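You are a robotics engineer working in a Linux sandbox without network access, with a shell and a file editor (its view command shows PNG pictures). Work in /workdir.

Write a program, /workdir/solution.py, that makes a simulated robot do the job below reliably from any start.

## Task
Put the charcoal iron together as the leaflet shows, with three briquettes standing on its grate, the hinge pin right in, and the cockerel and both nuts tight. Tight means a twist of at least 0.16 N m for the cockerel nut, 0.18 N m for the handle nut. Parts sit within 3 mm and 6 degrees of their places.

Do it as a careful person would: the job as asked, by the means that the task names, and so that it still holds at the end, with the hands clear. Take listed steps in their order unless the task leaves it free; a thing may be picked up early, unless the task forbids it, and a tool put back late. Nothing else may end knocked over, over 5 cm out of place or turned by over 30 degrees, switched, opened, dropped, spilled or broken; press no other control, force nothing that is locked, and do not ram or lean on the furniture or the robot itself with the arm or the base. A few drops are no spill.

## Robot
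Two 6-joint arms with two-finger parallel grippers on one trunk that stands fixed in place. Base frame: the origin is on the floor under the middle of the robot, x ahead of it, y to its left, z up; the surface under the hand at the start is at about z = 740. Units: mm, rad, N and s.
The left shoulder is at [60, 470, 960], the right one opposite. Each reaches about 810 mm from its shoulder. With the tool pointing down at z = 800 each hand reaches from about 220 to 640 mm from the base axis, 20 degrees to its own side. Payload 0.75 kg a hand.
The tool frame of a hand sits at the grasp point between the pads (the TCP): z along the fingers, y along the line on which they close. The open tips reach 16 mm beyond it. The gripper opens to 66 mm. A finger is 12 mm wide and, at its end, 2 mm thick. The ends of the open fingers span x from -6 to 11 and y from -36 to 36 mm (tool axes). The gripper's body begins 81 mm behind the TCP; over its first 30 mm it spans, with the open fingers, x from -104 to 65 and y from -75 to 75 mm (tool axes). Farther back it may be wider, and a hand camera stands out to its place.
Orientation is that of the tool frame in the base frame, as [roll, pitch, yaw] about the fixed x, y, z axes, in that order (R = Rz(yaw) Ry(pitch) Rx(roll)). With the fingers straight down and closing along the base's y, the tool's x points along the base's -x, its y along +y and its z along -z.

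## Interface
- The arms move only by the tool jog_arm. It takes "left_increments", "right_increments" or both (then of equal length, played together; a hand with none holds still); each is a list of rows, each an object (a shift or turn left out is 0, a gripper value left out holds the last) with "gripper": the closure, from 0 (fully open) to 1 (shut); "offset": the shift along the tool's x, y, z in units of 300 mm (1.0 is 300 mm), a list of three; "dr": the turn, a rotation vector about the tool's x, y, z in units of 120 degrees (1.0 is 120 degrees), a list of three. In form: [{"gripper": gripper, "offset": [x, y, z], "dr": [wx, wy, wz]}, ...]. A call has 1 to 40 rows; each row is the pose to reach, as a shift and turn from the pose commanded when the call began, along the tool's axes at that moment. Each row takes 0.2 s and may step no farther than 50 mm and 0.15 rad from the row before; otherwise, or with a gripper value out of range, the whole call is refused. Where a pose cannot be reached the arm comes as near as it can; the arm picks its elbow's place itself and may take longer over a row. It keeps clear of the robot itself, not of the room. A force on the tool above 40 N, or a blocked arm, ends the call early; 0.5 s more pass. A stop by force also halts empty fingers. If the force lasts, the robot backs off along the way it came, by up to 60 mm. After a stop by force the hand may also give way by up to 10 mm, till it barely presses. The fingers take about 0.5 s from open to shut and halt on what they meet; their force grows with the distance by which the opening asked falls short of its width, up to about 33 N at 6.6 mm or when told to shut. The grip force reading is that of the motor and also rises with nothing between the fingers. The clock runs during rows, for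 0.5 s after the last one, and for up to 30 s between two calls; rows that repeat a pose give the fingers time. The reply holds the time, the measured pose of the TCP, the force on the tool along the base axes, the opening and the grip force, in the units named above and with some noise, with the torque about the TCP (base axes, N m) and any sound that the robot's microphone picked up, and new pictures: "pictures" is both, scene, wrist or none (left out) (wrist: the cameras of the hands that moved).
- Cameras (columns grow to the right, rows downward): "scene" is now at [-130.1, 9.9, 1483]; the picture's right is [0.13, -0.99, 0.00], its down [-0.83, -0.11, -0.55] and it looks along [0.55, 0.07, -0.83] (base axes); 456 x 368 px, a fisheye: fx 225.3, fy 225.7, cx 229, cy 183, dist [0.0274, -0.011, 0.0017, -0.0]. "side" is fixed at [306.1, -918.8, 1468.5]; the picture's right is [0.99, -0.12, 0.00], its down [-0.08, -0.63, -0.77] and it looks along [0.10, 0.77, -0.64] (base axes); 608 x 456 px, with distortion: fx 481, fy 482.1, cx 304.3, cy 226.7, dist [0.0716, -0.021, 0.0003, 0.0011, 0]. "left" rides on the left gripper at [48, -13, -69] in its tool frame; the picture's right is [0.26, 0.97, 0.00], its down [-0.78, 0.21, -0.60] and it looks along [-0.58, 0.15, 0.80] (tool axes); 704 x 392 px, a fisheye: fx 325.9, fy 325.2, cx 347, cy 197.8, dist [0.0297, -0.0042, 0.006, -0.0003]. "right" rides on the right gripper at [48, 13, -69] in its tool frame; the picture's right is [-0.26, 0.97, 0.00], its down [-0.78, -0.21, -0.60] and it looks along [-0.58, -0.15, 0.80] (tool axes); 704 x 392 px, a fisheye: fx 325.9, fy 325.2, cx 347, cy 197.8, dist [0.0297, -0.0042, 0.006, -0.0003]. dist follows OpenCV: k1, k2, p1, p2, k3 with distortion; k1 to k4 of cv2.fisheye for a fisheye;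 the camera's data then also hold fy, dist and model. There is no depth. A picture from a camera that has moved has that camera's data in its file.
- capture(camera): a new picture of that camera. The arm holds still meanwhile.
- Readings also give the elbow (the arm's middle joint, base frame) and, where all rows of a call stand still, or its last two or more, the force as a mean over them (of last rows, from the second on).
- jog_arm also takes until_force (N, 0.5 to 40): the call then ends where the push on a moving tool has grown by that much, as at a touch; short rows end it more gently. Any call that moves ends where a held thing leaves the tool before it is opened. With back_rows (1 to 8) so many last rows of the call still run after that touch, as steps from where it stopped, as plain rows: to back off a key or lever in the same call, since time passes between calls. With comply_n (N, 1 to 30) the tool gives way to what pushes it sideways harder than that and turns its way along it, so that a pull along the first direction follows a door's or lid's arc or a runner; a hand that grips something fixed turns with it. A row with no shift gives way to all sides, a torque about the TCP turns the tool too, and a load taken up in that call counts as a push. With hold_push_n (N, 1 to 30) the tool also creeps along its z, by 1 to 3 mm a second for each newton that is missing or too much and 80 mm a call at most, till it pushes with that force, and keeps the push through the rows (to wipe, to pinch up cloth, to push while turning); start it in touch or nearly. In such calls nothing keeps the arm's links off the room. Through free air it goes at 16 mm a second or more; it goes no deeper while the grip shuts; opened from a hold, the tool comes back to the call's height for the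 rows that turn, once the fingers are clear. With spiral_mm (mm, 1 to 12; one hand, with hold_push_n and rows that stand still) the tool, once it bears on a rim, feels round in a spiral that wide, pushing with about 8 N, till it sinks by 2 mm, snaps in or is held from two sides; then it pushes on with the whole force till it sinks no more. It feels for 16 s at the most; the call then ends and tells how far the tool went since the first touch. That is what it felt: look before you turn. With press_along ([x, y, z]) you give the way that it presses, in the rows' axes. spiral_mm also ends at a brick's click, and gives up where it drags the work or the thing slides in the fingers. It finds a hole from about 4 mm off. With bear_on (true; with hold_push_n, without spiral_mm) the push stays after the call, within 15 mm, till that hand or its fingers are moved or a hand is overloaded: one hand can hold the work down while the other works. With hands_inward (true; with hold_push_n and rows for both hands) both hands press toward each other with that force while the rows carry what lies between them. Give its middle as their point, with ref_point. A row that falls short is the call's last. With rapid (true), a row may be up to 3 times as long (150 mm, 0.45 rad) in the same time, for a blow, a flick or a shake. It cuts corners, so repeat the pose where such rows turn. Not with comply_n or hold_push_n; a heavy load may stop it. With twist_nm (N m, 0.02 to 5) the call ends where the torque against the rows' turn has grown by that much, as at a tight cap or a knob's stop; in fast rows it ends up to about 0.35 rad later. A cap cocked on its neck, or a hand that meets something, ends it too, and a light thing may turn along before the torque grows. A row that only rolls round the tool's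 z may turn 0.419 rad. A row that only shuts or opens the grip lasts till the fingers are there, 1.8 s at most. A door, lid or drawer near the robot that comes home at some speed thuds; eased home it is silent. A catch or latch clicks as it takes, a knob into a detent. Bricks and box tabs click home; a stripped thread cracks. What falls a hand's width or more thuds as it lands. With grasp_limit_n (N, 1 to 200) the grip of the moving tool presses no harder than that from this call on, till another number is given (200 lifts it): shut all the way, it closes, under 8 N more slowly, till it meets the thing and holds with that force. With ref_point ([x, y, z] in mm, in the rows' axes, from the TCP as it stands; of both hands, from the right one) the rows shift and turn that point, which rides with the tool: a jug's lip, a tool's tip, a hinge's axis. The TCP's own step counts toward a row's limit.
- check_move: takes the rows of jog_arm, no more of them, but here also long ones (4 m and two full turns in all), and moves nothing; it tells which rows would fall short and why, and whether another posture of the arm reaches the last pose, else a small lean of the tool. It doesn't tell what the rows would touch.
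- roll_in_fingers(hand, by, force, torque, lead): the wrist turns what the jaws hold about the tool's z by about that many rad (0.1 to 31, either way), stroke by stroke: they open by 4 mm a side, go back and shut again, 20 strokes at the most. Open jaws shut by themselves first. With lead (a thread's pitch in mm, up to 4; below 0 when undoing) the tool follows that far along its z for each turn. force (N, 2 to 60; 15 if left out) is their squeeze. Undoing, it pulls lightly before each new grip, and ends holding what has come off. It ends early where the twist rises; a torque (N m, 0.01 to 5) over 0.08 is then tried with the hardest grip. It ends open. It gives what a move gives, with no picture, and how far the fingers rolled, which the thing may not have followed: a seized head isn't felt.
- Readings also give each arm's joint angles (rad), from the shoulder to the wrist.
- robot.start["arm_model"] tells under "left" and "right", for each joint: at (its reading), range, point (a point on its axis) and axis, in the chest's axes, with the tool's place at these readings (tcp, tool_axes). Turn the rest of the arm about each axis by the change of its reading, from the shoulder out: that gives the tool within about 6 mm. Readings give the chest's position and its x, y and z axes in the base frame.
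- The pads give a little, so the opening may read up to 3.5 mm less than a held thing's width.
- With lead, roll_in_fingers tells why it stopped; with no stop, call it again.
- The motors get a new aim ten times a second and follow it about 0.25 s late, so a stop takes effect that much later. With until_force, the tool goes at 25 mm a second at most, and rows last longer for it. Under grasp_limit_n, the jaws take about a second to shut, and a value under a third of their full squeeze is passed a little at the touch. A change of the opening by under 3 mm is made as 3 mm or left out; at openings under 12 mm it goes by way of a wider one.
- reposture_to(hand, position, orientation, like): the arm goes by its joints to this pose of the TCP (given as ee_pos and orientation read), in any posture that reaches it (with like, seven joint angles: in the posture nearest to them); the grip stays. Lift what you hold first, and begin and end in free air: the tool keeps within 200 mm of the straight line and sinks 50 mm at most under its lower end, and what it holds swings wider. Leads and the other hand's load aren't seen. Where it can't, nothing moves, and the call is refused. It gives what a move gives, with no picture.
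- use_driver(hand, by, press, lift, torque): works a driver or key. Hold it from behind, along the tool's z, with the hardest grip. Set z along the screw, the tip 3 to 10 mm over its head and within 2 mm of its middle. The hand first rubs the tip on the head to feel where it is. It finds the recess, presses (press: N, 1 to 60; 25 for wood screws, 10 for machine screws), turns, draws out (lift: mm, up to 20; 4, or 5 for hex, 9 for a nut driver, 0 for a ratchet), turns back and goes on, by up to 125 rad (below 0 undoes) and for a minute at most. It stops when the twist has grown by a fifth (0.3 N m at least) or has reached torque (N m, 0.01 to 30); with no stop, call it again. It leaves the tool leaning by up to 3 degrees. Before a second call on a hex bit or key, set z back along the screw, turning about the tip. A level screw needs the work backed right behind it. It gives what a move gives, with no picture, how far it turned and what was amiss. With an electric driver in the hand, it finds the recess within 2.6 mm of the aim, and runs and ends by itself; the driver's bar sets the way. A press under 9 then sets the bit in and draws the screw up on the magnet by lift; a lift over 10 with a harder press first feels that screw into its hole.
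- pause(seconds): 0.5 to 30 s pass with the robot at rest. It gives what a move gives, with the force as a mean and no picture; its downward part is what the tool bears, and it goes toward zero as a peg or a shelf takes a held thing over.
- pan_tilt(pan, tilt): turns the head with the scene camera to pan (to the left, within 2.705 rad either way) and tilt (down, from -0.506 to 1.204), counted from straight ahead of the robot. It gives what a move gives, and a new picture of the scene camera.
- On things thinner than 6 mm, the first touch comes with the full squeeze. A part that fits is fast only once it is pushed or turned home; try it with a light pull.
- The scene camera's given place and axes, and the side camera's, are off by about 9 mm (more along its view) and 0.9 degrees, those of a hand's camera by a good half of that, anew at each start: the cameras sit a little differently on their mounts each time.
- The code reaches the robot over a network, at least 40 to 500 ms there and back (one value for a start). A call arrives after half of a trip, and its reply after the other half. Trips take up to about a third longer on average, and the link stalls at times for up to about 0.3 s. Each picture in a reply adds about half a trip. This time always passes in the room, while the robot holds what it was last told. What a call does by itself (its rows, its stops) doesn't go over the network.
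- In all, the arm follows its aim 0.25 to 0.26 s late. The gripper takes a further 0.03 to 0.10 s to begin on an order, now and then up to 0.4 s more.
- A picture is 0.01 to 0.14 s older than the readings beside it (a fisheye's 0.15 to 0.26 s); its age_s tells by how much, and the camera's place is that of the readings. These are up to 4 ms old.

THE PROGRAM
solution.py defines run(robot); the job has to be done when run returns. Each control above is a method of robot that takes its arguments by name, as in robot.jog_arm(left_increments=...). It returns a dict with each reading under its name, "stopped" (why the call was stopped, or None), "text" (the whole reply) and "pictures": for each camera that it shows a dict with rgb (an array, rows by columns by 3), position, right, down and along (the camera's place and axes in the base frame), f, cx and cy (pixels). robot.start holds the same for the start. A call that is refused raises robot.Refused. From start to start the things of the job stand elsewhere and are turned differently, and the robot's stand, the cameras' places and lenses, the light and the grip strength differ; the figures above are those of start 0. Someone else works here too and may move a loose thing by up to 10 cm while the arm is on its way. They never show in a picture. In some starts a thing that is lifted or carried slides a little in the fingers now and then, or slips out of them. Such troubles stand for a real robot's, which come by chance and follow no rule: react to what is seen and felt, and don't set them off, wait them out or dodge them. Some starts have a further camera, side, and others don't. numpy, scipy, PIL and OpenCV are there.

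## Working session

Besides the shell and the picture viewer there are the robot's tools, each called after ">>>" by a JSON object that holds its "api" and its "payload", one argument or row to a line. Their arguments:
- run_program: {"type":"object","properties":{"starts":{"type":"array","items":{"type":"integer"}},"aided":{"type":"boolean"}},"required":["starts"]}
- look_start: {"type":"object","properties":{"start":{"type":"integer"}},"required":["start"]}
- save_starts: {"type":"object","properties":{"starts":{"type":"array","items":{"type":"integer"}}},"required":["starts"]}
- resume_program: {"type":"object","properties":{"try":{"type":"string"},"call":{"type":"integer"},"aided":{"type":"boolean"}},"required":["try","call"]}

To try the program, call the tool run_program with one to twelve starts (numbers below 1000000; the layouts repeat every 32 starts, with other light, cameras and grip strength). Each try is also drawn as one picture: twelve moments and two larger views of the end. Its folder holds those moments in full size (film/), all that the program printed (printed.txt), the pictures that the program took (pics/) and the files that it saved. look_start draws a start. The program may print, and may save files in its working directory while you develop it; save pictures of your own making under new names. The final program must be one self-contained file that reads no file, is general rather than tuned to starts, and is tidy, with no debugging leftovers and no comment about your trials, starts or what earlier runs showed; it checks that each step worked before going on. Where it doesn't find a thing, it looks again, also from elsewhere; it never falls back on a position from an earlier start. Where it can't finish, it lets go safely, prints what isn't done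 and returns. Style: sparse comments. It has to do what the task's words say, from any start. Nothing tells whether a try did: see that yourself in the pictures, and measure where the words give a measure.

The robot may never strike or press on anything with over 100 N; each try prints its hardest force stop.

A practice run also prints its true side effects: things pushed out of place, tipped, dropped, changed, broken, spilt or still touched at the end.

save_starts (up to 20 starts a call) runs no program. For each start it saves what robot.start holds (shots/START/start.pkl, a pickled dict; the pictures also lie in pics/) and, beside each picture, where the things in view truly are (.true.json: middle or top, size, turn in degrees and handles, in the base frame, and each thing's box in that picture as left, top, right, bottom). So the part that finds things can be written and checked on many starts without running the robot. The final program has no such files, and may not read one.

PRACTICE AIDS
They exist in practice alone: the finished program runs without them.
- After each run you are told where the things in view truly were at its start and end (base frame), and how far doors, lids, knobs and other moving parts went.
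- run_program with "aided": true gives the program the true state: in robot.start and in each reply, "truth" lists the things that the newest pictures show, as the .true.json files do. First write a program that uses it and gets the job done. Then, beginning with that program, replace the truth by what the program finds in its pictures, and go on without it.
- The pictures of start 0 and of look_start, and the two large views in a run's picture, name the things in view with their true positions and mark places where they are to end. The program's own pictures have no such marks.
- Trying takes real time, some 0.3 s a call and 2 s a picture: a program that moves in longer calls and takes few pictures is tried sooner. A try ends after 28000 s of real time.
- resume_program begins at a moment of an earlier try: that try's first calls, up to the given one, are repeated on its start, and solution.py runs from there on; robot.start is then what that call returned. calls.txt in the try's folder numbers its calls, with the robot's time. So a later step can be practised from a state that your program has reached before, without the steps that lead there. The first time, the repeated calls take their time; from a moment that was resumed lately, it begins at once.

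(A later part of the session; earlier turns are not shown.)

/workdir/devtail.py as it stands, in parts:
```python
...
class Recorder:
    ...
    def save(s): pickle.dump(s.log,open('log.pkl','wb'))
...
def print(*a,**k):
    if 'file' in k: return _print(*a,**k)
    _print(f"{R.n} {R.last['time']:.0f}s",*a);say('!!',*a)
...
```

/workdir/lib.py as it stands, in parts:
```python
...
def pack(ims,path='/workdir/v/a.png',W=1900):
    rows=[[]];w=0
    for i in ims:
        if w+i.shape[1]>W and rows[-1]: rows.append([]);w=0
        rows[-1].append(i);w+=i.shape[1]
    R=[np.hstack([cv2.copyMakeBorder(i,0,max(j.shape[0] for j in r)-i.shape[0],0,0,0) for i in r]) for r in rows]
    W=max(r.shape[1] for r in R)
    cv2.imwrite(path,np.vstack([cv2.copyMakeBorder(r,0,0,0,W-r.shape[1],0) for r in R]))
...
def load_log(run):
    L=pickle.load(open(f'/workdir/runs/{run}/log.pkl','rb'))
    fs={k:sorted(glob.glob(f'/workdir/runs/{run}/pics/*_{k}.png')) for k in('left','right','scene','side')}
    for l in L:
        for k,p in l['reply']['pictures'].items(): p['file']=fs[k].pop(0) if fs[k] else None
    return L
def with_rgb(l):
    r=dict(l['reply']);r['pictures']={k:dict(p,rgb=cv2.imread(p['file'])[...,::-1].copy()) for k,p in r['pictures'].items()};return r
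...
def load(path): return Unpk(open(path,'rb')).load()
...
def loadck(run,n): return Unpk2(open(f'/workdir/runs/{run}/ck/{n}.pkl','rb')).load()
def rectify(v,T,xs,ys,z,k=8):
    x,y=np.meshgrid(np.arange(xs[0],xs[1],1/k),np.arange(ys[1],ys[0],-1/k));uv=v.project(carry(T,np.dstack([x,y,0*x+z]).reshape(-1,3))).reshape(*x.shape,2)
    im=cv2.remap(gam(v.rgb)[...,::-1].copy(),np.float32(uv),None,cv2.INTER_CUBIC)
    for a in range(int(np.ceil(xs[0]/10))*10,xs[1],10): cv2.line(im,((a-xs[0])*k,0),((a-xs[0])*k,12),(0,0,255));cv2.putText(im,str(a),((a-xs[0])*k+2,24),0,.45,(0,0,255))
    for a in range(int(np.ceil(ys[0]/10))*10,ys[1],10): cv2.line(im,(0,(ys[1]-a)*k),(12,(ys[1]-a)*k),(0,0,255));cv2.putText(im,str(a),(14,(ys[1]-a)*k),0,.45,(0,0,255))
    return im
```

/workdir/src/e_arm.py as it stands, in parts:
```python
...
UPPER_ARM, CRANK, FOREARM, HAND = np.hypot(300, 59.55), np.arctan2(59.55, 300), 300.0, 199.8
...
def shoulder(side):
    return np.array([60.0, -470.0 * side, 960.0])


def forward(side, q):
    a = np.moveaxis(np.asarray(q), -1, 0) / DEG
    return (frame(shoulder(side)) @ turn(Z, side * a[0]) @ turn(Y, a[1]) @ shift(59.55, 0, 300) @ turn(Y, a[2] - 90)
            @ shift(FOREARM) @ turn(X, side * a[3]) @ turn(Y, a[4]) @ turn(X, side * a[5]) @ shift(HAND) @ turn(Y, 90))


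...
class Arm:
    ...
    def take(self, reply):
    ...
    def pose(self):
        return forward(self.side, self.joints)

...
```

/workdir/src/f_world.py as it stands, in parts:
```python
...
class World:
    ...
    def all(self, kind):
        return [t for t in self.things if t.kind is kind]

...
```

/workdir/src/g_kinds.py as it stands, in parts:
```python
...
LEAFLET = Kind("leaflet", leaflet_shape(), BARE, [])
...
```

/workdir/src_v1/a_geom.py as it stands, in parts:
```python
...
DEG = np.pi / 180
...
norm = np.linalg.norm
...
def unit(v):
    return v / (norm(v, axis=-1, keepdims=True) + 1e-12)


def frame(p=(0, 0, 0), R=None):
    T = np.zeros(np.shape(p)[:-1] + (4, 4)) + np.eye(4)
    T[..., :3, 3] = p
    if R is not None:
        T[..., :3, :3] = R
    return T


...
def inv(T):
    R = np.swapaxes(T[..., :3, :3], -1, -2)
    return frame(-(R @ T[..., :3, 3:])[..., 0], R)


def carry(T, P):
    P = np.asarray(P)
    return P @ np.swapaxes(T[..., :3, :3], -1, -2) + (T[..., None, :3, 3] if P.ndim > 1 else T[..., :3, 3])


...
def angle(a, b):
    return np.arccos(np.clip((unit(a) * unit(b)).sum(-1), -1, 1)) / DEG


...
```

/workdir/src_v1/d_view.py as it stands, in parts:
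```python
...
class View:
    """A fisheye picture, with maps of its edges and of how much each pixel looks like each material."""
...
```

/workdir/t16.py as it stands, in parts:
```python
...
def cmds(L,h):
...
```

```bash
cd /workdir; cat src/j_hands.py src/k_job.py devtail.py
```

```text
# Taking parts and putting them down

class Hands(Planner):
    def glide(self, arm, T, step=12, **options):
        arm.regain_step()
        arm.glide(T, step, **options)
        self.require_free(arm)

    def rise(self, arm, height):
        arm.regain_step()
        self.glide(arm, shift(z=height) @ forward(arm.side, arm.goal), 11, rest=3, pictures="wrist")

    def reach(self, thing, arm, grip, same):
        """Brings the open fingers round a thing."""
        def aim(height=0):
            return shift(z=height) @ thing.pose @ same @ grip.T

        first = FIRST_LOOK[0] @ aim() @ FIRST_LOOK[1]
        self.failures[arm, grip] += 0.7
        self.travel(arm, first, OPEN if self.room(arm, first[None], OPEN)[0] > 5 else grip.opening)
        if not self.look(arm, thing):
            self.lose(thing)
            raise Trouble(f"the {thing.kind.name} is not where it was")
        for height in (28, 12):
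            if arm.solve(LIFTS @ aim())[1].min() < 0 or self.room(arm, LIFTS @ aim(), grip.opening, skip=[thing]).min() < -0.3:
                raise Trouble(f"there is no room to grip the {thing.kind.name}")
            arm.tune()
            self.glide(arm, aim(height), 20, opening=grip.opening, rest=3, pictures="wrist")
            self.look(arm, thing, only=True)
        for height in (4, 0):
            arm.tune()
            self.glide(arm, aim(height), 5)
        TRACE(self, 'reached', arm, arm.miss(grip.pads))
        if norm(arm.miss(grip.pads)) > 3.5:
            self.rise(arm, 30)
            raise Trouble(f"the fingers did not get round the {thing.kind.name}")

    def close(self, arm, kind, grip):
        arm.grip(0, grasp_limit_n=kind.squeeze)
        TRACE(self, 'close', arm, grip)
        if not -4.5 < arm.gap - grip.width < 3:
            arm.grip(max(grip.opening, min(arm.gap + 6, OPEN)))
            self.rise(arm, 30)
            raise Trouble(f"the {kind.name} was not gripped well")

    def grasp(self, thing, arm, grip, same):
        self.reach(thing, arm, grip, same)
        self.close(arm, thing.kind, grip)
        pads = same @ grip.T @ grip.pads
        off = untwist(inv(arm.pose @ grip.pads) @ thing.pose @ pads) * [1, 0, 1, 0, 1, 0]
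        self.put(thing, arm, grip.pads @ twist(off) @ inv(pads), (0.7, 0.3, 0.7), (1, 2, 1))
        arm.held, thing.grip, arm.width = thing, grip, arm.gap

    def take(self, thing, link):
        self.grasp(thing, link.arm, link.grip, link.same)
        self.rise(link.arm, 55)
        self.inspect(link.arm)
        self.failures[link.arm, link.grip] -= 0.7

    def inspect(self, arm, *wanted, only=False):
        """Looks at what the hand holds, and at other things."""
        if arm.gap < min(arm.width - 3, 3):
            raise Trouble(f"the {arm.held.kind.name} slipped out")
        return self.look(arm, *wanted, only=only)

    def bear(self, arm, aim, point, way_out):
        """Moves on in small steps till the load bears on something, and tells how far short of the aim that is."""
        short = np.inf
        for depth in (1, 3.5, 6, 8.5, 11):
            self.glide(arm, frame(-depth * way_out) @ aim, 4)
            before, short = short, (arm.pose @ point - aim @ point)[:3, 3] @ way_out
            if before - short < 1 and short + depth > 1.8:
                break
        TRACE(self, 'bear', arm, short, arm.miss(point))
        return short

    def let_go(self, arm, opening, way_out):
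        """Takes the push off what the hand holds and opens the fingers."""
        push = min(arm.miss() @ way_out + 1, 0)
        self.glide(arm, frame(-push * way_out) @ forward(arm.side, arm.goal), 4, rest=1)
        arm.grip(opening)
        arm.held = None

    def set_down(self, thing, link):
        arm = thing.parent

        def aim(height=0):
            return shift(z=height) @ link.pose @ inv(thing.local)

        self.travel(arm, aim(40))
        self.inspect(arm)
        if min(gap[0] for key, gap in self.gaps(arm, aim()[None], thing.grip.opening, thing).items() if key) < 0:
            raise Trouble(f"the place for the {thing.kind.name} is taken")
        for height in (14, 5):
            arm.tune()
            self.glide(arm, aim(height))
        if abs(self.bear(arm, aim(), PAD, Z)) > 7:
            self.shunned.append(carry(link.pose, thing.shape.corners))
            self.rise(arm, 50)
            raise Trouble(f"the {thing.kind.name} did not come down on the table")
        rest = frame((arm.pose @ thing.local - link.pose)[:3, 3] * [1, 1, 0]) @ link.pose
        self.let_go(arm, thing.grip.opening, Z)
        self.put(thing, None, rest, (2, 2, 0.4), (0.3, 0.3, 3))
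        self.rise(arm, 50)
        if not self.look(arm, thing):
            self.lose(thing)

    def drag(self, body, move):
        arm, grip = move.arm, move.grip
        path = inv(body.pose) @ move.path
        self.reach(body, arm, grip, np.eye(4))
        self.close(arm, BODY, grip)
        hold = inv(body.pose) @ forward(arm.side, arm.goal)
        tools = np.concatenate([[body.pose], body.pose @ path]) @ hold
        tools = np.concatenate([blend(a, b, [0.5, 1]) for a, b in zip(tools, tools[1:])])
        arm.follow(arm.solve(tools)[0], rest=2)
        for _ in range(2):
            TRACE(self, 'drag', arm)
            lag = (tools[-1] - arm.pose)[:3, 3] * [1, 1, 0]
            if not arm.halted and 5 < norm(lag) and norm(arm.miss() + lag) < 75:
                arm.glide(frame(lag) @ forward(arm.side, arm.goal), 7)
        T = arm.pose @ inv(hold)
        point = carry(hold, grip.pads[:3, 3]) * [1, 1, 0]
        T = shift(*carry(T, point)[:2], TABLE) @ turn(Z, heading(T[:, 0])) @ frame(-point)
        self.put(body, None, T, (3, 3, 0.4), (0.2, 0.2, 0.5))
        A = adjoint(frame(point))
        self.P[body.slot, body.slot] += A @ spread(0, (0, 0, 7)) @ A.T
        arm.glide(T @ hold, 7)
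        arm.grip(grip.opening + 6)
        self.rise(arm, 60)
        seen = self.look(arm, body)
        self.travel(arm, self.outlook(arm, body.centre * [1, 1, 0] + TABLE * Z, 260, []), OPEN)
        if not self.look(arm, body) and not seen:
            self.lose(body)
        TRACE(self, 'dragged', body, move, T)
        self.failures[arm, grip] -= 0.7


# The assembly

class Fitting:
    """A part on its way to its seat on a base, turned by one of the turns that leave it the same."""

    def __init__(self, step, thing, same, base, origin):
        self.step, self.thing, self.same, self.base, self.origin = step, thing, same, base, origin
        self.arm = thing.parent

    def aim(self, out):
        return self.base.pose @ self.origin @ self.step.pose(out) @ self.same @ inv(self.thing.local)

    @property
    def tip(self):
        return self.thing.local @ inv(self.same) @ self.step.tip

    @property
    def way_out(self):
        return self.base.pose[:3, :3] @ self.step.way_out

    @property
    def out(self):
        """How far the part is from its seat."""
        seat = self.base.pose @ self.origin @ self.step.seat
        return (self.thing.pose @ inv(self.same) @ self.step.tip - seat @ self.step.tip)[:3, 3] @ self.way_out


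class Job(Hands):
    def __init__(self, robot):
        super().__init__(robot)
        self.surveyed, self.bench, self.fitted = False, None, []

    def body(self):
        return self.need(BODY)

    def base(self, step):
        """The part on which a step builds, and the iron's frame as seen from it."""
        if step.seat[2, 3] > RIM + 1 and step.kind not in (PIN, COCKEREL):
            return self.all(COVER)[0], shift(z=-RIM)
        return self.body(), np.eye(4)

    def approach(self, fit):
        """Brings a held part to where it is about to mate."""
        arm, entry = fit.arm, fit.step.entry
        self.travel(arm, fit.aim(entry + 25))
        if not self.inspect(arm, fit.base):
            raise Trouble("the iron is not where it was")
        for out in (13, 6.5):
            arm.tune()
            self.glide(arm, fit.aim(entry + out), 8, rest=3, pictures="wrist")
            self.inspect(arm, fit.base, only=True)
        arm.tune()
        self.glide(arm, fit.aim(entry + 2), 4)
        TRACE(self, 'approach', arm, arm.miss(fit.tip))

    def feel(self, fit, out, radius):
        """Circles under a light push, so that the part finds its way in."""
        a = np.linspace(0, 6 * np.pi, 22)[1:]
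        r = radius * np.interp(a, np.pi * np.array([0, 4, 5.4, 6]), [0.25, 1, 1, 0])
        u = unit(np.cross(fit.way_out, fit.base.pose[:3, 0]))
        circles = np.outer(r * np.cos(a), u) + np.outer(r * np.sin(a), np.cross(u, fit.way_out))
        fit.arm.follow(fit.arm.solve(frame(circles) @ fit.aim(out))[0], rest=2)
        self.require_free(fit.arm)

    def slide(self, fit, start, end):
        """Pushes a held part along its way, and tells how far from its seat it has got."""
        for out in np.linspace(start, end, int((start - end) / 10) + 2):
            self.glide(fit.arm, fit.aim(out), 4)
            TRACE(self, 'slide', fit.arm, out, fit.arm.miss(fit.tip), fit.out - out)
            for radius in (2, 3.5):
                if fit.out > out + 3:
                    self.feel(fit, max(out, fit.out - 5), radius)
                    TRACE(self, 'felt', fit.arm, out, fit.arm.miss(fit.tip), fit.out - out)
            if fit.out > out + 6 or (fit.out > out + 3 and out == start):
                break
        return fit.out

    def insert(self, fit):
        arm, step = fit.arm, fit.step
        self.approach(fit)
        out = self.slide(fit, step.entry - 5, step.drop or 4)
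        if out < 8 and not step.drop:
            out = self.bear(arm, fit.aim(0), fit.tip, fit.way_out)
        if out > step.drop + 3.5:
            self.glide(arm, fit.aim(step.entry + 15), 8)
            raise Trouble(f"the {step.kind.name} stuck {out:.0f} mm from its seat")
        self.let_go(arm, fit.thing.grip.release, fit.way_out)
        self.leave(fit)

    def leave(self, fit):
        """Draws the open hand back and looks how far from its seat the part is."""
        arm, step, thing = fit.arm, fit.step, fit.thing

        def suppose(out):
            self.put(thing, fit.base, frame(out * step.way_out) @ fit.origin @ step.seat @ fit.same, 1 + 2 * abs(fit.way_out), 1.5)
            seen = self.match(view, thing, use=False)
            return seen.good * seen.score * seen.count / (seen.count + 30) - 0.04 * (out > 0)

        self.put(thing, fit.base, fit.origin @ step.seat @ fit.same, 1, 1)
        self.rise(arm, 22 + step.entry * step.way_out[2])
        view = self.snap(arm)
        self.spot(view, fit.base)
        suppose(max(np.arange(0, step.entry + 5, 6), key=suppose))
        seen = self.match(view, thing)
        TRACE(self, 'look', view, [thing], seen)
        TRACE(self, 'seated', thing, np.r_[(thing.local @ inv(fit.same) - fit.origin @ step.seat)[:3, 3], untwist(inv(fit.origin @ step.seat @ fit.same) @ thing.local)[3:]], seen)

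    def goal(self, kind, body_pose):
        return body_pose @ next(step for step in STEPS[len(self.fitted):] if step.kind is kind).seat

    def clear_away(self, thing, body_pose):
        """Sets a thing down where it is out of the way."""
        for _ in range(6):
            chain = self.plan(thing, self.goal(thing.kind, body_pose))
            TRACE(self, 'plan', thing, chain)
            if chain is None:
                raise Trouble(f"the {thing.kind.name} cannot be moved aside")
            if thing.parent is None:
                self.take(thing, chain[0])
            else:
                self.set_down(thing, chain[1])
                if len(chain) == 2:
                    return

    def place_body(self):
        """Takes one step toward having the body where both arms can work on it; true once it is there."""
        for arm in self.arms:
            if arm.held:
                self.clear_away(arm.held, self.body().pose)
        body = self.body()
        if self.bench is None:
            self.bench = self.bench_costs(STEPS[len(self.fitted):])
        moves = self.plan_drags(body.pose, self.bench, {key for key, n in self.failures.items() if n > 1.2})
        TRACE(self, 'drags', body, moves)
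        end = moves[-1].path[-1] if moves else body.pose
        self.reserved = [carry(T, BODY.shape.corners * [1.1, 1.3, 1]) for move in moves for T in move.path]
        self.reserved.append(carry(end, ELBOW_ROOM))
        if not moves:
            return True
        crowd = [t for i, t in enumerate(self.loose_things()) if moves[0].crowd >> i & 1]
        if crowd:
            self.clear_away(crowd[0], end)
        else:
            self.drag(body, moves[0])
        return False

    def advance(self, step):
        """Takes one step toward having a part in its seat."""
        thing, body = self.need(step.kind), self.body()
        goal = body.pose @ step.seat
        way = body.pose @ step.way @ inv(goal)
        chain = self.plan(thing, goal, way)
        TRACE(self, 'plan', thing, chain)
        if chain is None and thing.parent:
            self.clear_away(thing, body.pose)
        elif chain is None:
            others = [t for t in self.loose_things() if t is not thing]
            chain = self.plan(thing, goal, way, others)
            for link in chain or ():
                for other in others:
                    if link.gaps[other] < 1.5:
                        self.reserved.append(carry(other.pose, other.shape.corners) + 0)
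                        return self.clear_away(other, body.pose)
            raise Trouble(f"no way was found to bring the {step.kind.name} to its seat")
        elif thing.parent is None:
            self.take(thing, chain[0])
        elif len(chain) > 2:
            self.set_down(thing, chain[1])
        else:
            self.insert(Fitting(step, thing, chain[1].same, *self.base(step)))
            self.fitted.append(thing)

    def recover(self):
        for arm in self.arms:
            if arm.held and arm.gap < min(arm.width - 3, 3):
                self.lose(arm.held)
                arm.grip(20)

    def work(self):
        troubles = 0
        while len(self.fitted) < len(STEPS):
            TRACE(self, 'step')
            try:
                if not self.surveyed:
                    self.first_survey()
                    self.surveyed, self.placed = True, False
                elif not self.placed:
                    self.placed = self.place_body()
                else:
                    self.advance(STEPS[len(self.fitted)])
            except Trouble as trouble:
                print("Trouble:", trouble)
                troubles += 1
                if troubles > 5:
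                    raise
                self.recover()


ELBOW_ROOM = np.array([(-50, -170, 0), (30, -170, 0), (240, -50, 0), (240, 50, 0), (120, 80, 0), (-50, 70, 0)])


# ---- dev only
import pickle,os,time,glob,json,traceback
cv2.setNumThreads(1)
np.set_printoptions(linewidth=200,suppress=True,precision=1)
class Recorder:
    def __init__(s,robot,n=0):
        s.robot=robot;s.start=robot.start;s.Refused=robot.Refused;s.n=n;s.log=[];s.keep('start',{},robot.start)
    def keep(s,name,kw,r):
        s.last=r;r=dict(r);r['pictures']={k:{a:b for a,b in p.items() if a!='rgb'} for k,p in r.get('pictures',{}).items()}
        s.log.append(dict(n=s.n,name=name,kw=kw,reply=r))
    def __getattr__(s,name):
        def f(**kw):
            s.n+=1;r=getattr(s.robot,name)(**kw);s.keep(name,kw,r);return r
        return f
    def save(s): pickle.dump(s.log,open('log.pkl','wb'))
KINDS=[k for f in FAMILIES for k in f]+[STAND,LEAFLET]
GRIPID={id(g):(k.name,i) for k in KINDS for i,g in enumerate(k.grips)}
class Pk(pickle.Pickler):
    def persistent_id(s,o):
        if isinstance(o,Kind): return 'K',o.name
        if isinstance(o,Shape): return next(('S',k.name) for k in KINDS if k.shape is o)
        if isinstance(o,(View,Recorder)): return 'N',''
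        if isinstance(o,Grip) and id(o) in GRIPID: return 'G',GRIPID[id(o)]
        if isinstance(o,type) and o.__name__ in('Job','Arm','Thing','Grip'): return 'C',o.__name__
class Unpk(pickle.Unpickler):
    def persistent_load(s,p):
        K={k.name:k for k in KINDS}
        return K[p[1]] if p[0]=='K' else K[p[1]].shape if p[0]=='S' else K[p[1][0]].grips[min(p[1][1],len(K[p[1][0]].grips)-1)] if p[0]=='G' else globals()[p[1]] if p[0]=='C' else None
def draw(w,v,z=1.,g=.7):
    im=cv2.resize((255*(v.rgb/255.)**g).astype(np.uint8)[...,::-1],None,fx=z,fy=z,interpolation=cv2.INTER_CUBIC);b=inv(w.camera(v))
    for t in w.things:
        if t.kind in FIXED or norm(carry(b,t.centre))>330: continue
        T=b@t.pose;e=(v.whole if t.parent is v.arm else v).edges_of(t.shape,T,[(o.shape,b@o.pose) for o in w.things if o is not t],pitch=5);uv=v.project(carry(T,e.P))
        for (x,y),r in zip((uv+.5)*z-.5,e.rim): cv2.circle(im,(int(x*16),int(y*16)),10,((0,0,255) if r else (0,255,0)) if t in v.seen else (255,0,0),-1,16,4)
    return im[::-1,::-1].copy()
def fmt(a):
    if isinstance(a,Arm): return f"{a.name[0]} gap{a.gap:.1f} F{a.force.round()}"
    if isinstance(a,Thing): return a.kind.name+str(a.centre.round())
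    if isinstance(a,Grip): return f"w{a.width}"
    if isinstance(a,(float,np.floating)): return f"{a:.1f}"
    return str(a)
def say(*a):
    print(f"{R.n} {R.last['time']:.0f}s",*[fmt(x) for x in a],file=LOG,flush=True)
def ckname(r): return f"{r['time']:.0f}_{r['left_ee_pos'][0]:.0f}_{r['right_ee_pos'][0]:.0f}"
class Stop(Exception): pass
def TRACE(w,what,*a):
    if what=='step':
        for arm in w.arms: arm.reply=dict(arm.reply,pictures={})
        w.call=R.n;w.sig=np.r_[R.last['time'],R.last['left_ee_pos'],R.last['right_ee_pos']]
        os.makedirs('ck',exist_ok=True);Pk(open(f'ck/{R.n}.pkl','wb')).dump(w);np.save(f'ck/{R.n}.npy',w.sig)
        say('== CK',len(w.fitted),f'cpu{time.process_time():.0f}')
        if len(w.fitted)>=STOP_AT: raise Stop
        if STOP_HELD and len(w.fitted)>=STOP_AT-1 and any(a.held and a.held.grip.final for a in w.arms): raise Stop
    elif what=='look':
        v,wanted,seen=a;os.makedirs('dbg',exist_ok=True)
        cv2.imwrite(f'dbg/{R.n:04d}.jpg',draw(w,v,1.5),[cv2.IMWRITE_JPEG_QUALITY,88])
        ts=list(wanted)+[t for t in [v.arm.held] if t and t not in wanted]
        say('look',v.arm.name[0],*[f"{t.kind.name}:{v.seen[t].score:.2f}{v.seen[t].error[:3]}{v.seen[t].error[3:]/DEG}" if t in v.seen else t.kind.name+':-' for t in ts])
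    elif what=='identify': say('identify missing',[k.name for k in w.missing()])
    elif what=='plan': say('plan',a[0],' '.join(f"{l.arm.name[0]}{angle((l.pose@l.grip.T)[:3,2],-Z):.0f}@{carry(l.pose,a[0].shape.centre)[:2].round()}" for l in a[1]) if a[1] else 'NONE')
    elif what=='drags':
        at=lambda T:f"{carry(T,FOOTING)[:2].round()}{heading(T[:,0]):.0f}"
        say('drags',at(a[0].pose),*[f"{d.arm.name[0]}{d.grip.T[:2,3].round()}n{len(d.path)}->{at(d.path[-1])}c{int(d.crowd).bit_count()}" for d in a[1]])
    elif what=='dragged':
        at=lambda T:f"{carry(T,FOOTING)[:2].round()}{heading(T[:,0]):.0f}"
        say('dragged',at(a[0].pose),'hand',at(a[2]),'plan',at(a[1].path[-1]))
    elif what=='drag': say(what,a[0],a[0].miss(),untwist(inv(forward(a[0].side,a[0].goal))@a[0].pose)[3:]/DEG,a[0].reply['stopped'])
    elif what=='seated': say(what,a[0],a[1][:3],a[1][3:]/DEG,f'score{a[2].score:.2f} n{a[2].count:.0f} share{a[2].share:.2f}')
    else: say(what,*a)
_print=print
def print(*a,**k):
    if 'file' in k: return _print(*a,**k)
    _print(f"{R.n} {R.last['time']:.0f}s",*a);say('!!',*a)
def run(robot):
    global R,LOG
    LOG=open('trace.txt','w');R=Recorder(robot);job=None
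    if robot.start['time']>5:
        r=robot.start;sig=np.r_[r['time'],r['left_ee_pos'],r['right_ee_pos']]
        fs=sorted(glob.glob('/workdir/runs/*/ck/*.npy'),key=os.path.getmtime)[::-1]
        f=min(fs,key=lambda f:norm((np.load(f)-sig)*([.02]+[1]*6)).round(1));_print('resume',f[14:],norm(np.load(f)-sig).round(1))
        job=Unpk(open(f[:-3]+'pkl','rb')).load();R.n=job.call
        for a in job.arms: a.robot=R;a.take(dict(r,pictures={}))
    try:
        job=job or Job(R);job.work()
    except Stop: pass
    except Exception: say(traceback.format_exc());_print(traceback.format_exc()[-400:])
    finally: R.save();_print('fitted',len(job.fitted),'calls',R.n,'t',R.last['time'],'cpu',round(time.process_time()))
```

```bash
cd /workdir; cat lib.py t16.py sheet.py; ls runs; ls worlds | head -40 | tr '\n' ' '; cat t13.py | head -40
```

```text
import pickle,json,glob,time,os,sys
from plot import plot,grid
for f in sorted(glob.glob('/workdir/src/*.py')): exec(compile(open(f).read(),f,'exec'))
def TRACE(*a): pass
np.set_printoptions(linewidth=200,suppress=True,precision=2)
TR=pickle.load(open('/workdir/truth0.pkl','rb'))
def gam(im,g=.6): return (255*(im/255.)**g).astype(np.uint8)
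def pack(ims,path='/workdir/v/a.png',W=1900):
    rows=[[]];w=0
    for i in ims:
        if w+i.shape[1]>W and rows[-1]: rows.append([]);w=0
        rows[-1].append(i);w+=i.shape[1]
    R=[np.hstack([cv2.copyMakeBorder(i,0,max(j.shape[0] for j in r)-i.shape[0],0,0,0) for i in r]) for r in rows]
    W=max(r.shape[1] for r in R)
    cv2.imwrite(path,np.vstack([cv2.copyMakeBorder(r,0,0,0,W-r.shape[1],0) for r in R]))
def rpose(r,h): return frame(r[h+'_ee_pos'],Rotation.from_euler('xyz',r[h+'_orientation']).as_matrix())
TN={'body':'charcoal iron body','lid':'iron lid','grate':'fire grate','briquette':'charcoal briquette','shutter':'air shutter','hinge pin':'hinge pin','cockerel':'cockerel nut','short sleeve':'short sleeve','long sleeve':'long sleeve','shield':'heat shield','handle':'wooden handle','nut':'handle nut'}
def draw(w,v,z=1.,things=None,g=.7):
    im=cv2.resize(gam(v.rgb,g)[...,::-1],None,fx=z,fy=z,interpolation=cv2.INTER_CUBIC);b=inv(w.camera(v))
    im=(im*(.6+.4/255*cv2.resize(v.free,im.shape[1::-1]))[...,None]).astype(np.uint8)
    for t in things or w.things:
        T=b@t.pose;e=(v.whole if t.parent is v.arm else v).edges_of(t.shape,T,[(o.shape,b@o.pose) for o in w.things if o is not t],pitch=3);uv=v.project(carry(T,e.P))
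        for (x,y),r in zip((uv+.5)*z-.5,e.rim): cv2.circle(im,(int(x*16),int(y*16)),10,((0,0,255) if r else (0,255,0)) if t in v.seen else (255,0,0),-1,16,4)
    return im[::-1,::-1].copy()
def report(w,st):
    out=[];A=[];B=[]
    near=lambda t:min((np.array(x['centre']) for x in TR[st%32] if x['name']==TN.get(t.kind.name)),key=lambda c:norm(c-t.centre))
    ts=[t for t in w.things if t.kind.name in TN]
    D=np.array([t.centre-near(t) for t in ts]);C=np.array([np.r_[t.centre[:2]-[450,0],300] for t in ts])/300;ok=norm(D,axis=1)<18
    M=np.linalg.lstsq(C[ok],D[ok],rcond=None)[0];R=D-C@M
    for k in [k for f in FAMILIES for k in f]:
        if len(w.all(k))<k.count: out.append(f'MISSING {k.name}')
        for t in w.all(k):
            if t in ts:
                d=R[ts.index(t)]
                out.append(f"{k.name[:3]}{100*getattr(t,'rating',0):.0f}"+(f' {np.round(d,0)}' if norm(d)>2.5 and not(k is NUT and norm(d)>30) else ''))
    return ' '.join(out)+f' off {M[2].round()}'
def load_log(run):
    L=pickle.load(open(f'/workdir/runs/{run}/log.pkl','rb'))
    fs={k:sorted(glob.glob(f'/workdir/runs/{run}/pics/*_{k}.png')) for k in('left','right','scene','side')}
    for l in L:
        for k,p in l['reply']['pictures'].items(): p['file']=fs[k].pop(0) if fs[k] else None
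    return L
def with_rgb(l):
    r=dict(l['reply']);r['pictures']={k:dict(p,rgb=cv2.imread(p['file'])[...,::-1].copy()) for k,p in r['pictures'].items()};return r
def survey_log(run,n=14):
    L=load_log(run);w=Planner(SimpleNamespace(start=L[0]['reply']));V=[]
    for l in L[1:]:
        for k in l['reply']['pictures']:
            if k in('left','right') and len(V)<n:
                a=w.arms[k=='right'];a.take(with_rgb(l));V.append(w.open_view(a))
    return w,V

class Pk(pickle.Pickler):
    def persistent_id(s,o):
        if isinstance(o,Kind): return 'K',o.name
        if isinstance(o,Shape):
            return next(('S',k.name) for k in KINDS if k.shape is o)
        if isinstance(o,View) or type(o).__name__=='Recorder': return 'N',''
        if isinstance(o,Grip) and id(o) in GRIPID: return 'G',GRIPID[id(o)]
class Unpk(pickle.Unpickler):
    def find_class(s,m,n): return globals()[n] if n in('Job','Planner','Arm','Thing','Grip') else super().find_class(m,n)
    def persistent_load(s,p):
        K={k.name:k for k in KINDS}
        return K[p[1]] if p[0]=='K' else K[p[1]].shape if p[0]=='S' else K[p[1][0]].grips[p[1][1]] if p[0]=='G' else None
KINDS=[k for f in FAMILIES for k in f]+[STAND,LEAFLET]
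GRIPID={id(g):(k.name,i) for k in KINDS for i,g in enumerate(k.grips)}
def dump(w,path):
    for a in w.arms: a.reply=dict(a.reply,pictures={})
    Pk(open(path,'wb')).dump(w)
def load(path): return Unpk(open(path,'rb')).load()
def topview(w,extra=(),z=.6):
    im=cv2.cvtColor(np.uint8(150+100*(w.inland>0)),cv2.COLOR_GRAY2BGR);im=cv2.resize(im,None,fx=3*z,fy=3*z)
    px=lambda P:np.int32(cell_of(P)*3*z)
    for t in w.things: cv2.fillConvexPoly(im,cv2.convexHull(px(carry(t.pose,t.shape.corners))),[(60,60,60),(200,120,0),(0,170,220),(0,0,200),(130,180,230),(255,255,255)][t.kind.tone]) if t.kind in FIXED else 0
    for t in w.things: cv2.fillConvexPoly(im,cv2.convexHull(px(carry(t.pose,t.shape.corners))),[(60,60,60),(200,120,0),(0,170,220),(0,0,200),(130,180,230),(255,255,255)][t.kind.tone]) if t.kind not in FIXED else 0
    for P,c in extra: cv2.polylines(im,[cv2.convexHull(px(P))],True,c,1)
    return im.transpose(1,0,2)[::-1,::-1][:,int(120*z):-int(120*z)].copy()
class Unpk2(Unpk):
    def persistent_load(s,p): return globals()[p[1]] if p[0]=='C' else KINDS[[k.name for k in KINDS].index(p[1][0])].grips[0] if p[0]=='G' else super().persistent_load(p)
def loadck(run,n): return Unpk2(open(f'/workdir/runs/{run}/ck/{n}.pkl','rb')).load()
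def rectify(v,T,xs,ys,z,k=8):
    x,y=np.meshgrid(np.arange(xs[0],xs[1],1/k),np.arange(ys[1],ys[0],-1/k));uv=v.project(carry(T,np.dstack([x,y,0*x+z]).reshape(-1,3))).reshape(*x.shape,2)
    im=cv2.remap(gam(v.rgb)[...,::-1].copy(),np.float32(uv),None,cv2.INTER_CUBIC)
    for a in range(int(np.ceil(xs[0]/10))*10,xs[1],10): cv2.line(im,((a-xs[0])*k,0),((a-xs[0])*k,12),(0,0,255));cv2.putText(im,str(a),((a-xs[0])*k+2,24),0,.45,(0,0,255))
    for a in range(int(np.ceil(ys[0]/10))*10,ys[1],10): cv2.line(im,(0,(ys[1]-a)*k),(12,(ys[1]-a)*k),(0,0,255));cv2.putText(im,str(a),(14,(ys[1]-a)*k),0,.45,(0,0,255))
    return im
from lib import *
def cmds(L,h):
    side=1 if h=='right' else -1;C=None;out=[]
    for l in L:
        r=l['reply'];k=l['kw']
        if l['name']=='reposture_to' and k['hand']==h: C=frame(k['position'],Rotation.from_euler('xyz',k['orientation']).as_matrix())
        elif h+'_increments' in k and C is not None:
            rows=k[h+'_increments'];P=[C]+[C@twist(np.r_[np.array(x.get('offset',[0,0,0]))*300,np.array(x.get('dr',[0,0,0]))*120*DEG]) for x in rows];C=P[-1]
            if r['stopped']: C=None;continue
            out.append((l['n'],len(rows),inverse(side,np.array(P))[0],inverse(side,rpose(r,h))[0],r['time']))
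    return out
if __name__=='__main__':
    L=pickle.load(open(f'runs/{sys.argv[1]}/log.pkl','rb'));prev=None
    for n,k,A,q,t in cmds(L,sys.argv[2]):
        if int(sys.argv[3])<=n<=int(sys.argv[4]): print(n,k,'dcmd',((A[-1]-A[0])/DEG)[:3].round(2),'dq',((q-prev)/DEG)[:3].round(2),'q-cmd',((q-A[-1])/DEG)[[0,1,2,4]].round(2),'last',((A[-1]-A[max(len(A)-6,0)])/DEG)[1:3].round(2))
        prev=q
import sys,cv2,numpy as np,glob
# sheet.py run n1,n2,.. [crop x0,y0,x1,y1 of 1056x588] [scale]
run=glob.glob(f'/workdir/runs/{sys.argv[1]}*')[0] if '_' not in sys.argv[1] else f'/workdir/runs/{sys.argv[1]}'
c=list(map(int,sys.argv[3].split(','))) if len(sys.argv)>3 else [230,60,830,520];z=float(sys.argv[4]) if len(sys.argv)>4 else 1
ims=[]
for n in sys.argv[2].split(','):
    im=cv2.imread(f'{run}/dbg/{int(n):04d}.jpg')[c[1]:c[3],c[0]:c[2]];im=cv2.resize(im,None,fx=z,fy=z,interpolation=cv2.INTER_AREA if z<1 else cv2.INTER_CUBIC).copy()
    cv2.putText(im,n,(5,20),0,.7,(255,255,255),2);ims.append(im)
k=max(1,1850//ims[0].shape[1]);k=min(k,len(ims));ims+=[ims[0]*0]*(-len(ims)%k)
cv2.imwrite('/workdir/v/a.png',np.vstack([np.hstack(ims[i:i+k]) for i in range(0,len(ims),k)]))
002_start1
004_start1
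005_start1
005_start3
006_start3
006_start8
007_start3
008_start7
009_start7
010_start11
010_start16
011_start0
011_start1
011_start2
011_start3
012_start1
012_start12
012_start15
012_start18
012_start2
012_start23
012_start27
012_start4
012_start5
012_start6
012_start8
012_start9
013_start1
013_start12
013_start18
013_start2
014_start1
014_start2
015_start18
015_start21
016_start1
016_start12
016_start18
016_start2
1.pkl 12.pkl 15.pkl 18.pkl 2.pkl 23.pkl 27.pkl 4.pkl 5.pkl 6.pkl 8.pkl 9.pkl exec(open('/workdir/lib.py').read())
import inspect
w=load(f'worlds/{sys.argv[1]}.pkl');w.failures=Counter()
src=open('src/i_plan.py').read();a=src.index('    def bench_costs');b=src.index('    def obstruction')
code=src[a:b].replace('total = np.where(room > 12, 0.0, np.inf)','total = np.zeros(len(poses));PER={}').replace('total[live] += np.min(costs, 0)','PER[step.number]=np.array(costs)').replace('total = (total - total.min())','return PER;total = (total - total.min())')
import textwrap;exec(textwrap.dedent(code))
PER=bench_costs(w,STEPS);x,y,yaw=mesh(*BENCH)
print('                ',' '.join(s.kind.name[:5].ljust(5) for s in STEPS))
for p in [(290,-30,84),(320,-30,84),(335,-45,84),(350,-60,84),(350,-75,84),(365,-75,84),(350,-45,60),(350,-45,108),(365,-30,-96),(365,-45,-84),(350,-45,-120),(380,-45,0),(380,-45,-180),(350,-45,144),(350,-45,36)]:
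    i=np.flatnonzero((x==p[0])&(y==p[1])&(yaw==p[2]))[0]
    print(str(p).ljust(16),' '.join(('lr'[PER[n][:,i].argmin()]+'%.1f'%PER[n][:,i].min()).ljust(5) for n in range(len(STEPS))),'%.1f'%sum(PER[n][:,i].min() for n in PER))
```

```bash
cd /workdir; export OMP_NUM_THREADS=1; cat > t17.py <<'E'
from t16 import *
import glob
rows=[]
for run in sorted(glob.glob('runs/01[3-6]_*')):
    L=pickle.load(open(run+'/log.pkl','rb'));by={l['n']:l for l in L}
    for h in('left','right'):
        prev=None
        for n,k,A,q,t in cmds(L,h):
            r=by[n]['reply'];held=r[h+'_gripper_force']>4
            if prev is not None and k>=4 and abs(A[-1]-A[-3]).max()<1e-9:
                for j in range(6):
                    d=np.diff(A[:,j]);d=d[abs(d)>1e-7]
                    if len(d)==0: continue
                    s=np.sign(d[-1]);m=0
                    for x in d[::-1]:
                        if np.sign(x)!=s: break
                        m+=abs(x)
                    if m>3.5*DEG and abs(q[j]-prev[j])>1*DEG: rows.append((j,s,held,h=='right',int(run.split('start')[1]),(q[j]-A[-1,j])/DEG,*q,r[h+'_finger_gap']))
            prev=q
D=np.array(rows);np.save('v/lag.npy',D)
q=D[:,6:12]
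p1=q[:,1]+CRANK;p2=q[:,1]+q[:,2]-np.pi/2
T=forward(1,q);w=T[:,:3,3]-T[:,:3,2]*HAND-shoulder(1);rw=np.hypot(w[:,0],w[:,1]);re=UPPER_ARM*np.sin(p1)
rt=((T[:,:3,3]-T[:,:3,2]*110-shoulder(1))[:,:2]*unit(w[:,:2])).sum(1)
for j in range(6):
    m=(D[:,0]==j)&(D[:,2]==0);s=D[m,1];y=D[m,5]
    tq=[0*rt,(rt+.8*re)/700,(rt-re)/300,0*rt,(rt-rw)/90,0*rt][j][m]
    A=np.c_[np.ones(m.sum()),tq,-s,-s*abs(tq)];c=np.linalg.lstsq(A,y,rcond=None)[0];e=y-A@c;ok=abs(e)<3*np.std(e);c=np.linalg.lstsq(A[ok],y[ok],rcond=None)[0];e=(y-A@c)[ok]
    print(j,m.sum(),'c0,tq,drag,drag*tq',c.round(2),'sd',e.std().round(2),'tq range',np.percentile(tq,[5,95]).round(2))
    if j in(1,2):
        for st in np.unique(D[m,4]):
            for hh in (0,1):
                k=ok&(D[m,4]==st)&(D[m,3]==hh)
                if k.sum()>8: cc=np.linalg.lstsq(np.c_[np.ones(k.sum()),-s[k]],(y-A@c)[k],rcond=None)[0];print('   ',int(st),hh,k.sum(),cc.round(2),((y-A@c)[k]-np.c_[np.ones(k.sum()),-s[k]]@cc).std().round(2))
E
python3 t17.py
```

```text
0 201 c0,tq,drag,drag*tq [-0.02  0.    0.1   0.  ] sd 0.12 tq range [0. 0.]
1 413 c0,tq,drag,drag*tq [0.03 1.17 0.25 0.62] sd 0.2 tq range [0.61 1.16]
    1 0 41 [-0.07  0.05] 0.27
    1 1 66 [-0.04  0.02] 0.24
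    2 0 50 [0.07 0.01] 0.16
    2 1 51 [ 0.02 -0.03] 0.19
    12 0 44 [0.08 0.  ] 0.2
    12 1 78 [-0.02 -0.02] 0.13
    18 0 33 [ 0.03 -0.03] 0.18
    18 1 39 [-0.06 -0.  ] 0.16
2 355 c0,tq,drag,drag*tq [-0.1   0.61  0.22  0.14] sd 0.33 tq range [0.72 1.12]
    1 0 37 [0.11 0.05] 0.37
    1 1 56 [ 0.04 -0.01] 0.44
    2 0 50 [-0.06 -0.08] 0.28
    2 1 45 [-0.08 -0.09] 0.29
    12 0 41 [-0.03  0.02] 0.31
    12 1 58 [0.01 0.08] 0.24
    18 0 26 [-0.1  -0.06] 0.34
    18 1 30 [0.12 0.07] 0.2
3 206 c0,tq,drag,drag*tq [0.03 0.   0.22 0.  ] sd 0.22 tq range [0. 0.]
4 403 c0,tq,drag,drag*tq [-0.02  0.11  0.18 -0.05] sd 0.26 tq range [-0.28  0.58]
5 271 c0,tq,drag,drag*tq [0.   0.   0.15 0.  ] sd 0.23 tq range [0. 0.]
```

```bash
cd /workdir; ls -la v | head -60; ls runs/004_start1 runs/004_start1/pics runs/002_start1/pics | head -60
```

```text
total 48352
drwxr-xr-x  2 agent agent    4096 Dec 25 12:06 .
drwxr-xr-x 10 agent agent    4096 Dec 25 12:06 ..
-rw-r--r--  1 agent agent 2759311 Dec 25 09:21 3r.png
-rw-r--r--  1 agent agent 1791913 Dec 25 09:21 7r.png
-rw-r--r--  1 agent agent 2117528 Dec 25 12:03 a.png
-rw-r--r--  1 agent agent 3214488 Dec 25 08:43 a0.png
-rw-r--r--  1 agent agent 3172053 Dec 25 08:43 a1.png
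-rw-r--r--  1 agent agent 4432989 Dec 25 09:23 b.png
-rw-r--r--  1 agent agent  250768 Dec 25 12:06 lag.npy
-rw-r--r--  1 agent agent   65605 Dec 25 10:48 p1.png
-rw-r--r--  1 agent agent   61175 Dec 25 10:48 p9.png
-rw-r--r--  1 agent agent 2445730 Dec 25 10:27 s1.png
-rw-r--r--  1 agent agent 2440828 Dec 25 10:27 s12.png
-rw-r--r--  1 agent agent 2639501 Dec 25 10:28 s15.png
-rw-r--r--  1 agent agent 2838114 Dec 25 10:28 s18.png
-rw-r--r--  1 agent agent 2836902 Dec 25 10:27 s2.png
-rw-r--r--  1 agent agent 2525608 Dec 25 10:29 s23.png
-rw-r--r--  1 agent agent 2682912 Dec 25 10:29 s27.png
-rw-r--r--  1 agent agent 2584469 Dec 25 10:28 s4.png
-rw-r--r--  1 agent agent 2574809 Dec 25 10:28 s5.png
-rw-r--r--  1 agent agent 2896614 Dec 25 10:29 s6.png
-rw-r--r--  1 agent agent 2616529 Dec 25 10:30 s8.png
-rw-r--r--  1 agent agent 2518783 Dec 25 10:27 s9.png
runs/002_start1/pics:
000_left.json
000_left.png
000_right.json
000_right.png
000_scene.json
000_scene.png
000_side.json
000_side.png

runs/004_start1:
calls.txt
film
film.png
log.pkl
pics
printed.txt
solution.py

runs/004_start1/pics:
000_left.json
000_left.png
000_right.json
000_right.png
000_scene.json
000_scene.png
000_side.json
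000_side.png
002_left.json
002_left.png
004_left.json
004_left.png
007_left.json
007_left.png
009_left.json
009_left.png
011_left.json
011_left.png
015_right.json
015_right.png
017_right.json
017_right.png
```

```bash
cd /workdir; export OMP_NUM_THREADS=1; cat > t18.py <<'E'
from lib import *
best=[]
for run in ['016_start1','016_start12','016_start18','016_start2']:
    L=load_log(run);cks=sorted(int(os.path.basename(f)[:-4]) for f in glob.glob(f'runs/{run}/ck/*.pkl'));w=loadck(run,cks[-1]);lf=w.all(LEAFLET)[0]
    for l in L[1:]:
        for k,p in l['reply']['pictures'].items():
            if k in('left','right') and p['file']:
                a=w.arms[k=='right'];a.take(l['reply']);C=a.pose@a.mount
                P=carry(inv(C)@lf.pose,np.array([[20,-190,45],[20,190,45],[110,-190,240],[110,190,240]]))
                ang=angle(P,Z).max();best.append((ang+norm(P,axis=1).mean()/10,run,l['n'],k,p['file'],inv(C)@lf.pose,l))
best.sort(key=lambda b:b[0])
ims=[]
for b in best[:2]:
    print(b[:5]);v=View(with_rgb(b[6])['pictures'][b[3]])
    u=unit(np.array([125,0,265.]));T=b[5]@frame((0,0,0),np.c_[-Y,u,np.cross(-Y,u)])
    ims.append(rectify(v,T,(-210,210),(0,295),0,3))
pack(ims,W=1300)
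E
python3 t18.py; ls runs/005_start1/pics | head -40
```

```text
(np.float64(93.37045178990641), '016_start12', 186, 'left', '/workdir/runs/016_start12/pics/223_left.png')
(np.float64(93.88081368684493), '016_start2', 146, 'right', '/workdir/runs/016_start2/pics/180_right.png')
000_left.json
000_left.png
000_right.json
000_right.png
000_scene.json
000_scene.png
000_side.json
000_side.png
```

View /workdir/v/a.png

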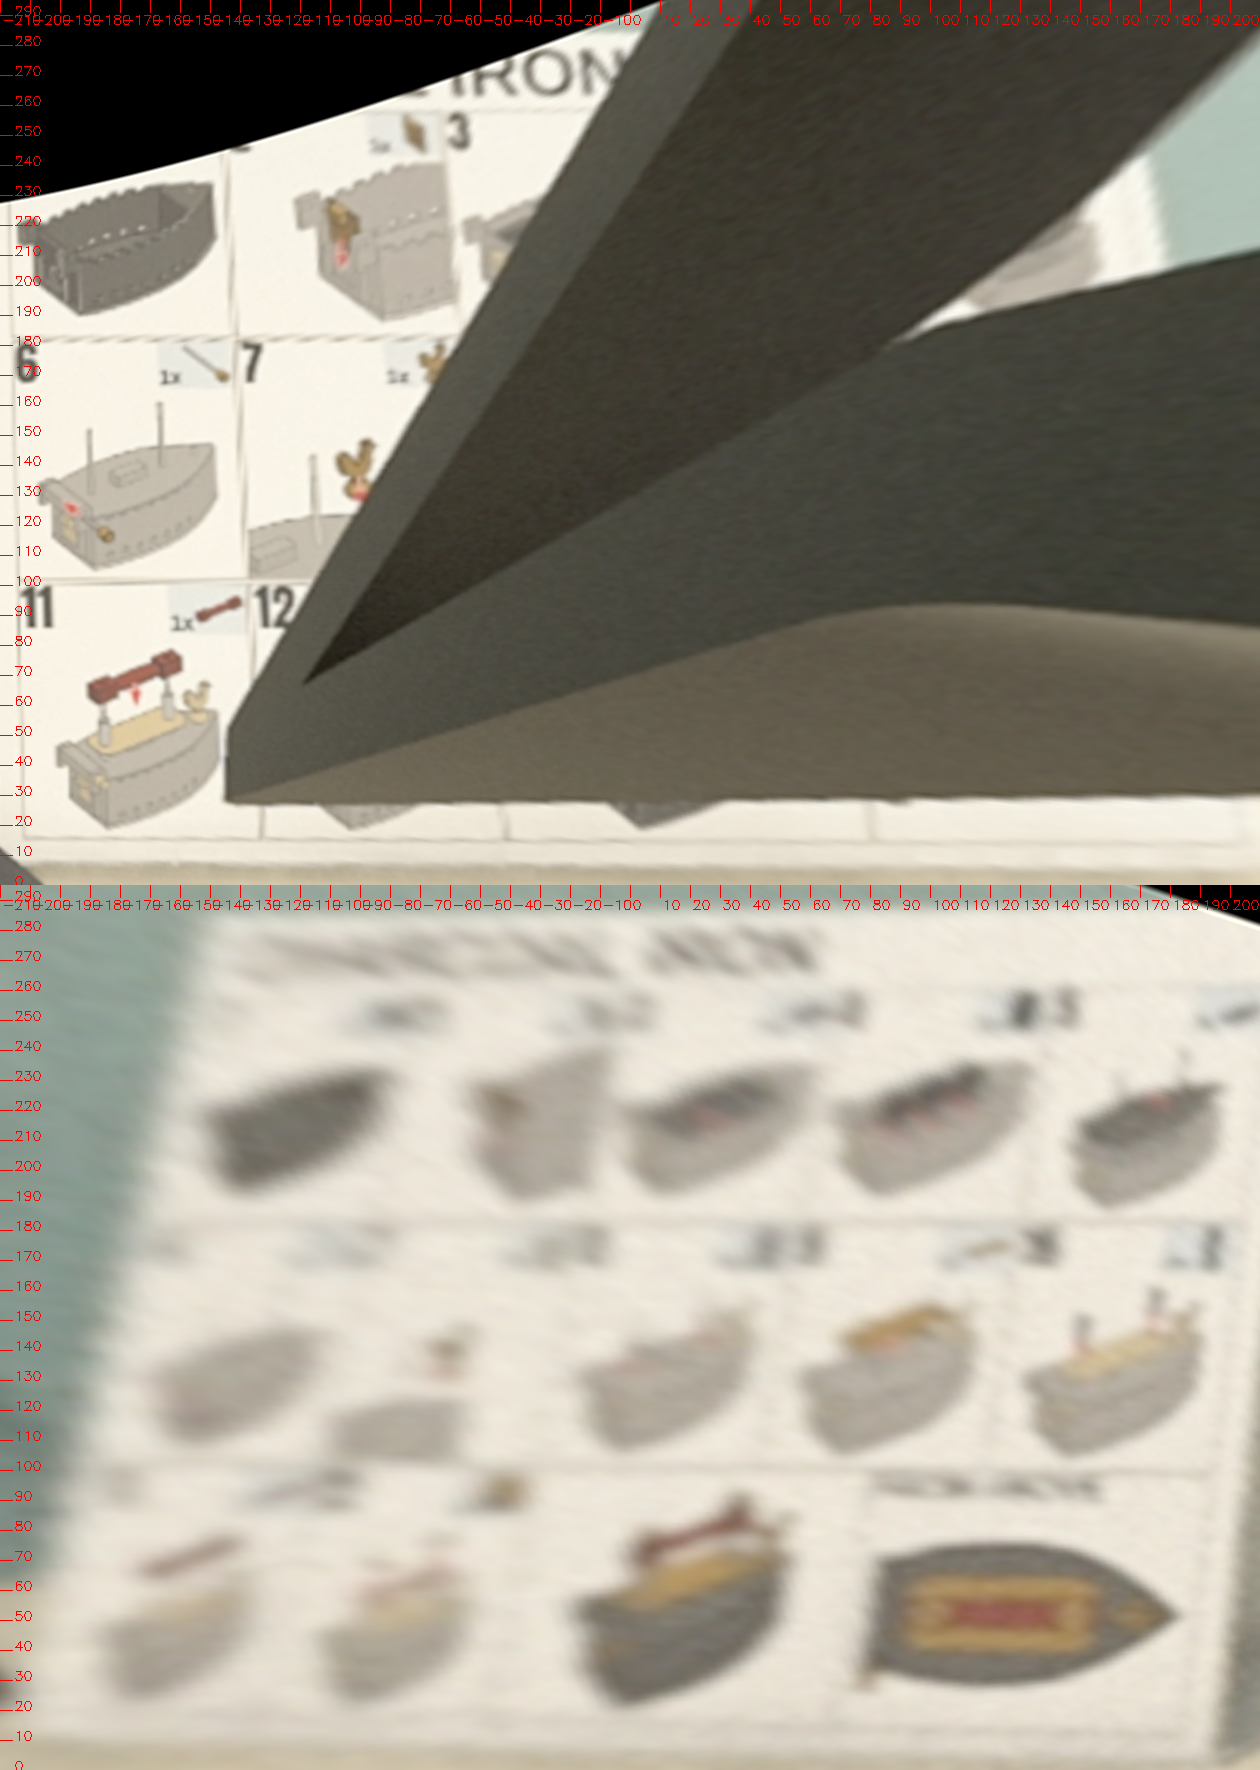

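```bash
cd /workdir; python3 -c "
import cv2,glob,numpy as np
fs=[f for f in sorted(glob.glob('runs/004_start1/pics/*.png'))+sorted(glob.glob('runs/005_start3/pics/*.png')) if '000_' not in f][:12];print(fs)
ims=[cv2.resize(cv2.imread(f)[::-1,::-1],(440,245),interpolation=cv2.INTER_AREA) for f in fs];ims+=[ims[0]*0]*(-len(ims)%4)
cv2.imwrite('v/a.png',np.vstack([np.hstack(ims[i:i+4]) for i in range(0,len(ims),4)]))"
```

```text
['runs/004_start1/pics/002_left.png', 'runs/004_start1/pics/004_left.png', 'runs/004_start1/pics/007_left.png', 'runs/004_start1/pics/009_left.png', 'runs/004_start1/pics/011_left.png', 'runs/004_start1/pics/015_right.png', 'runs/004_start1/pics/017_right.png']
```

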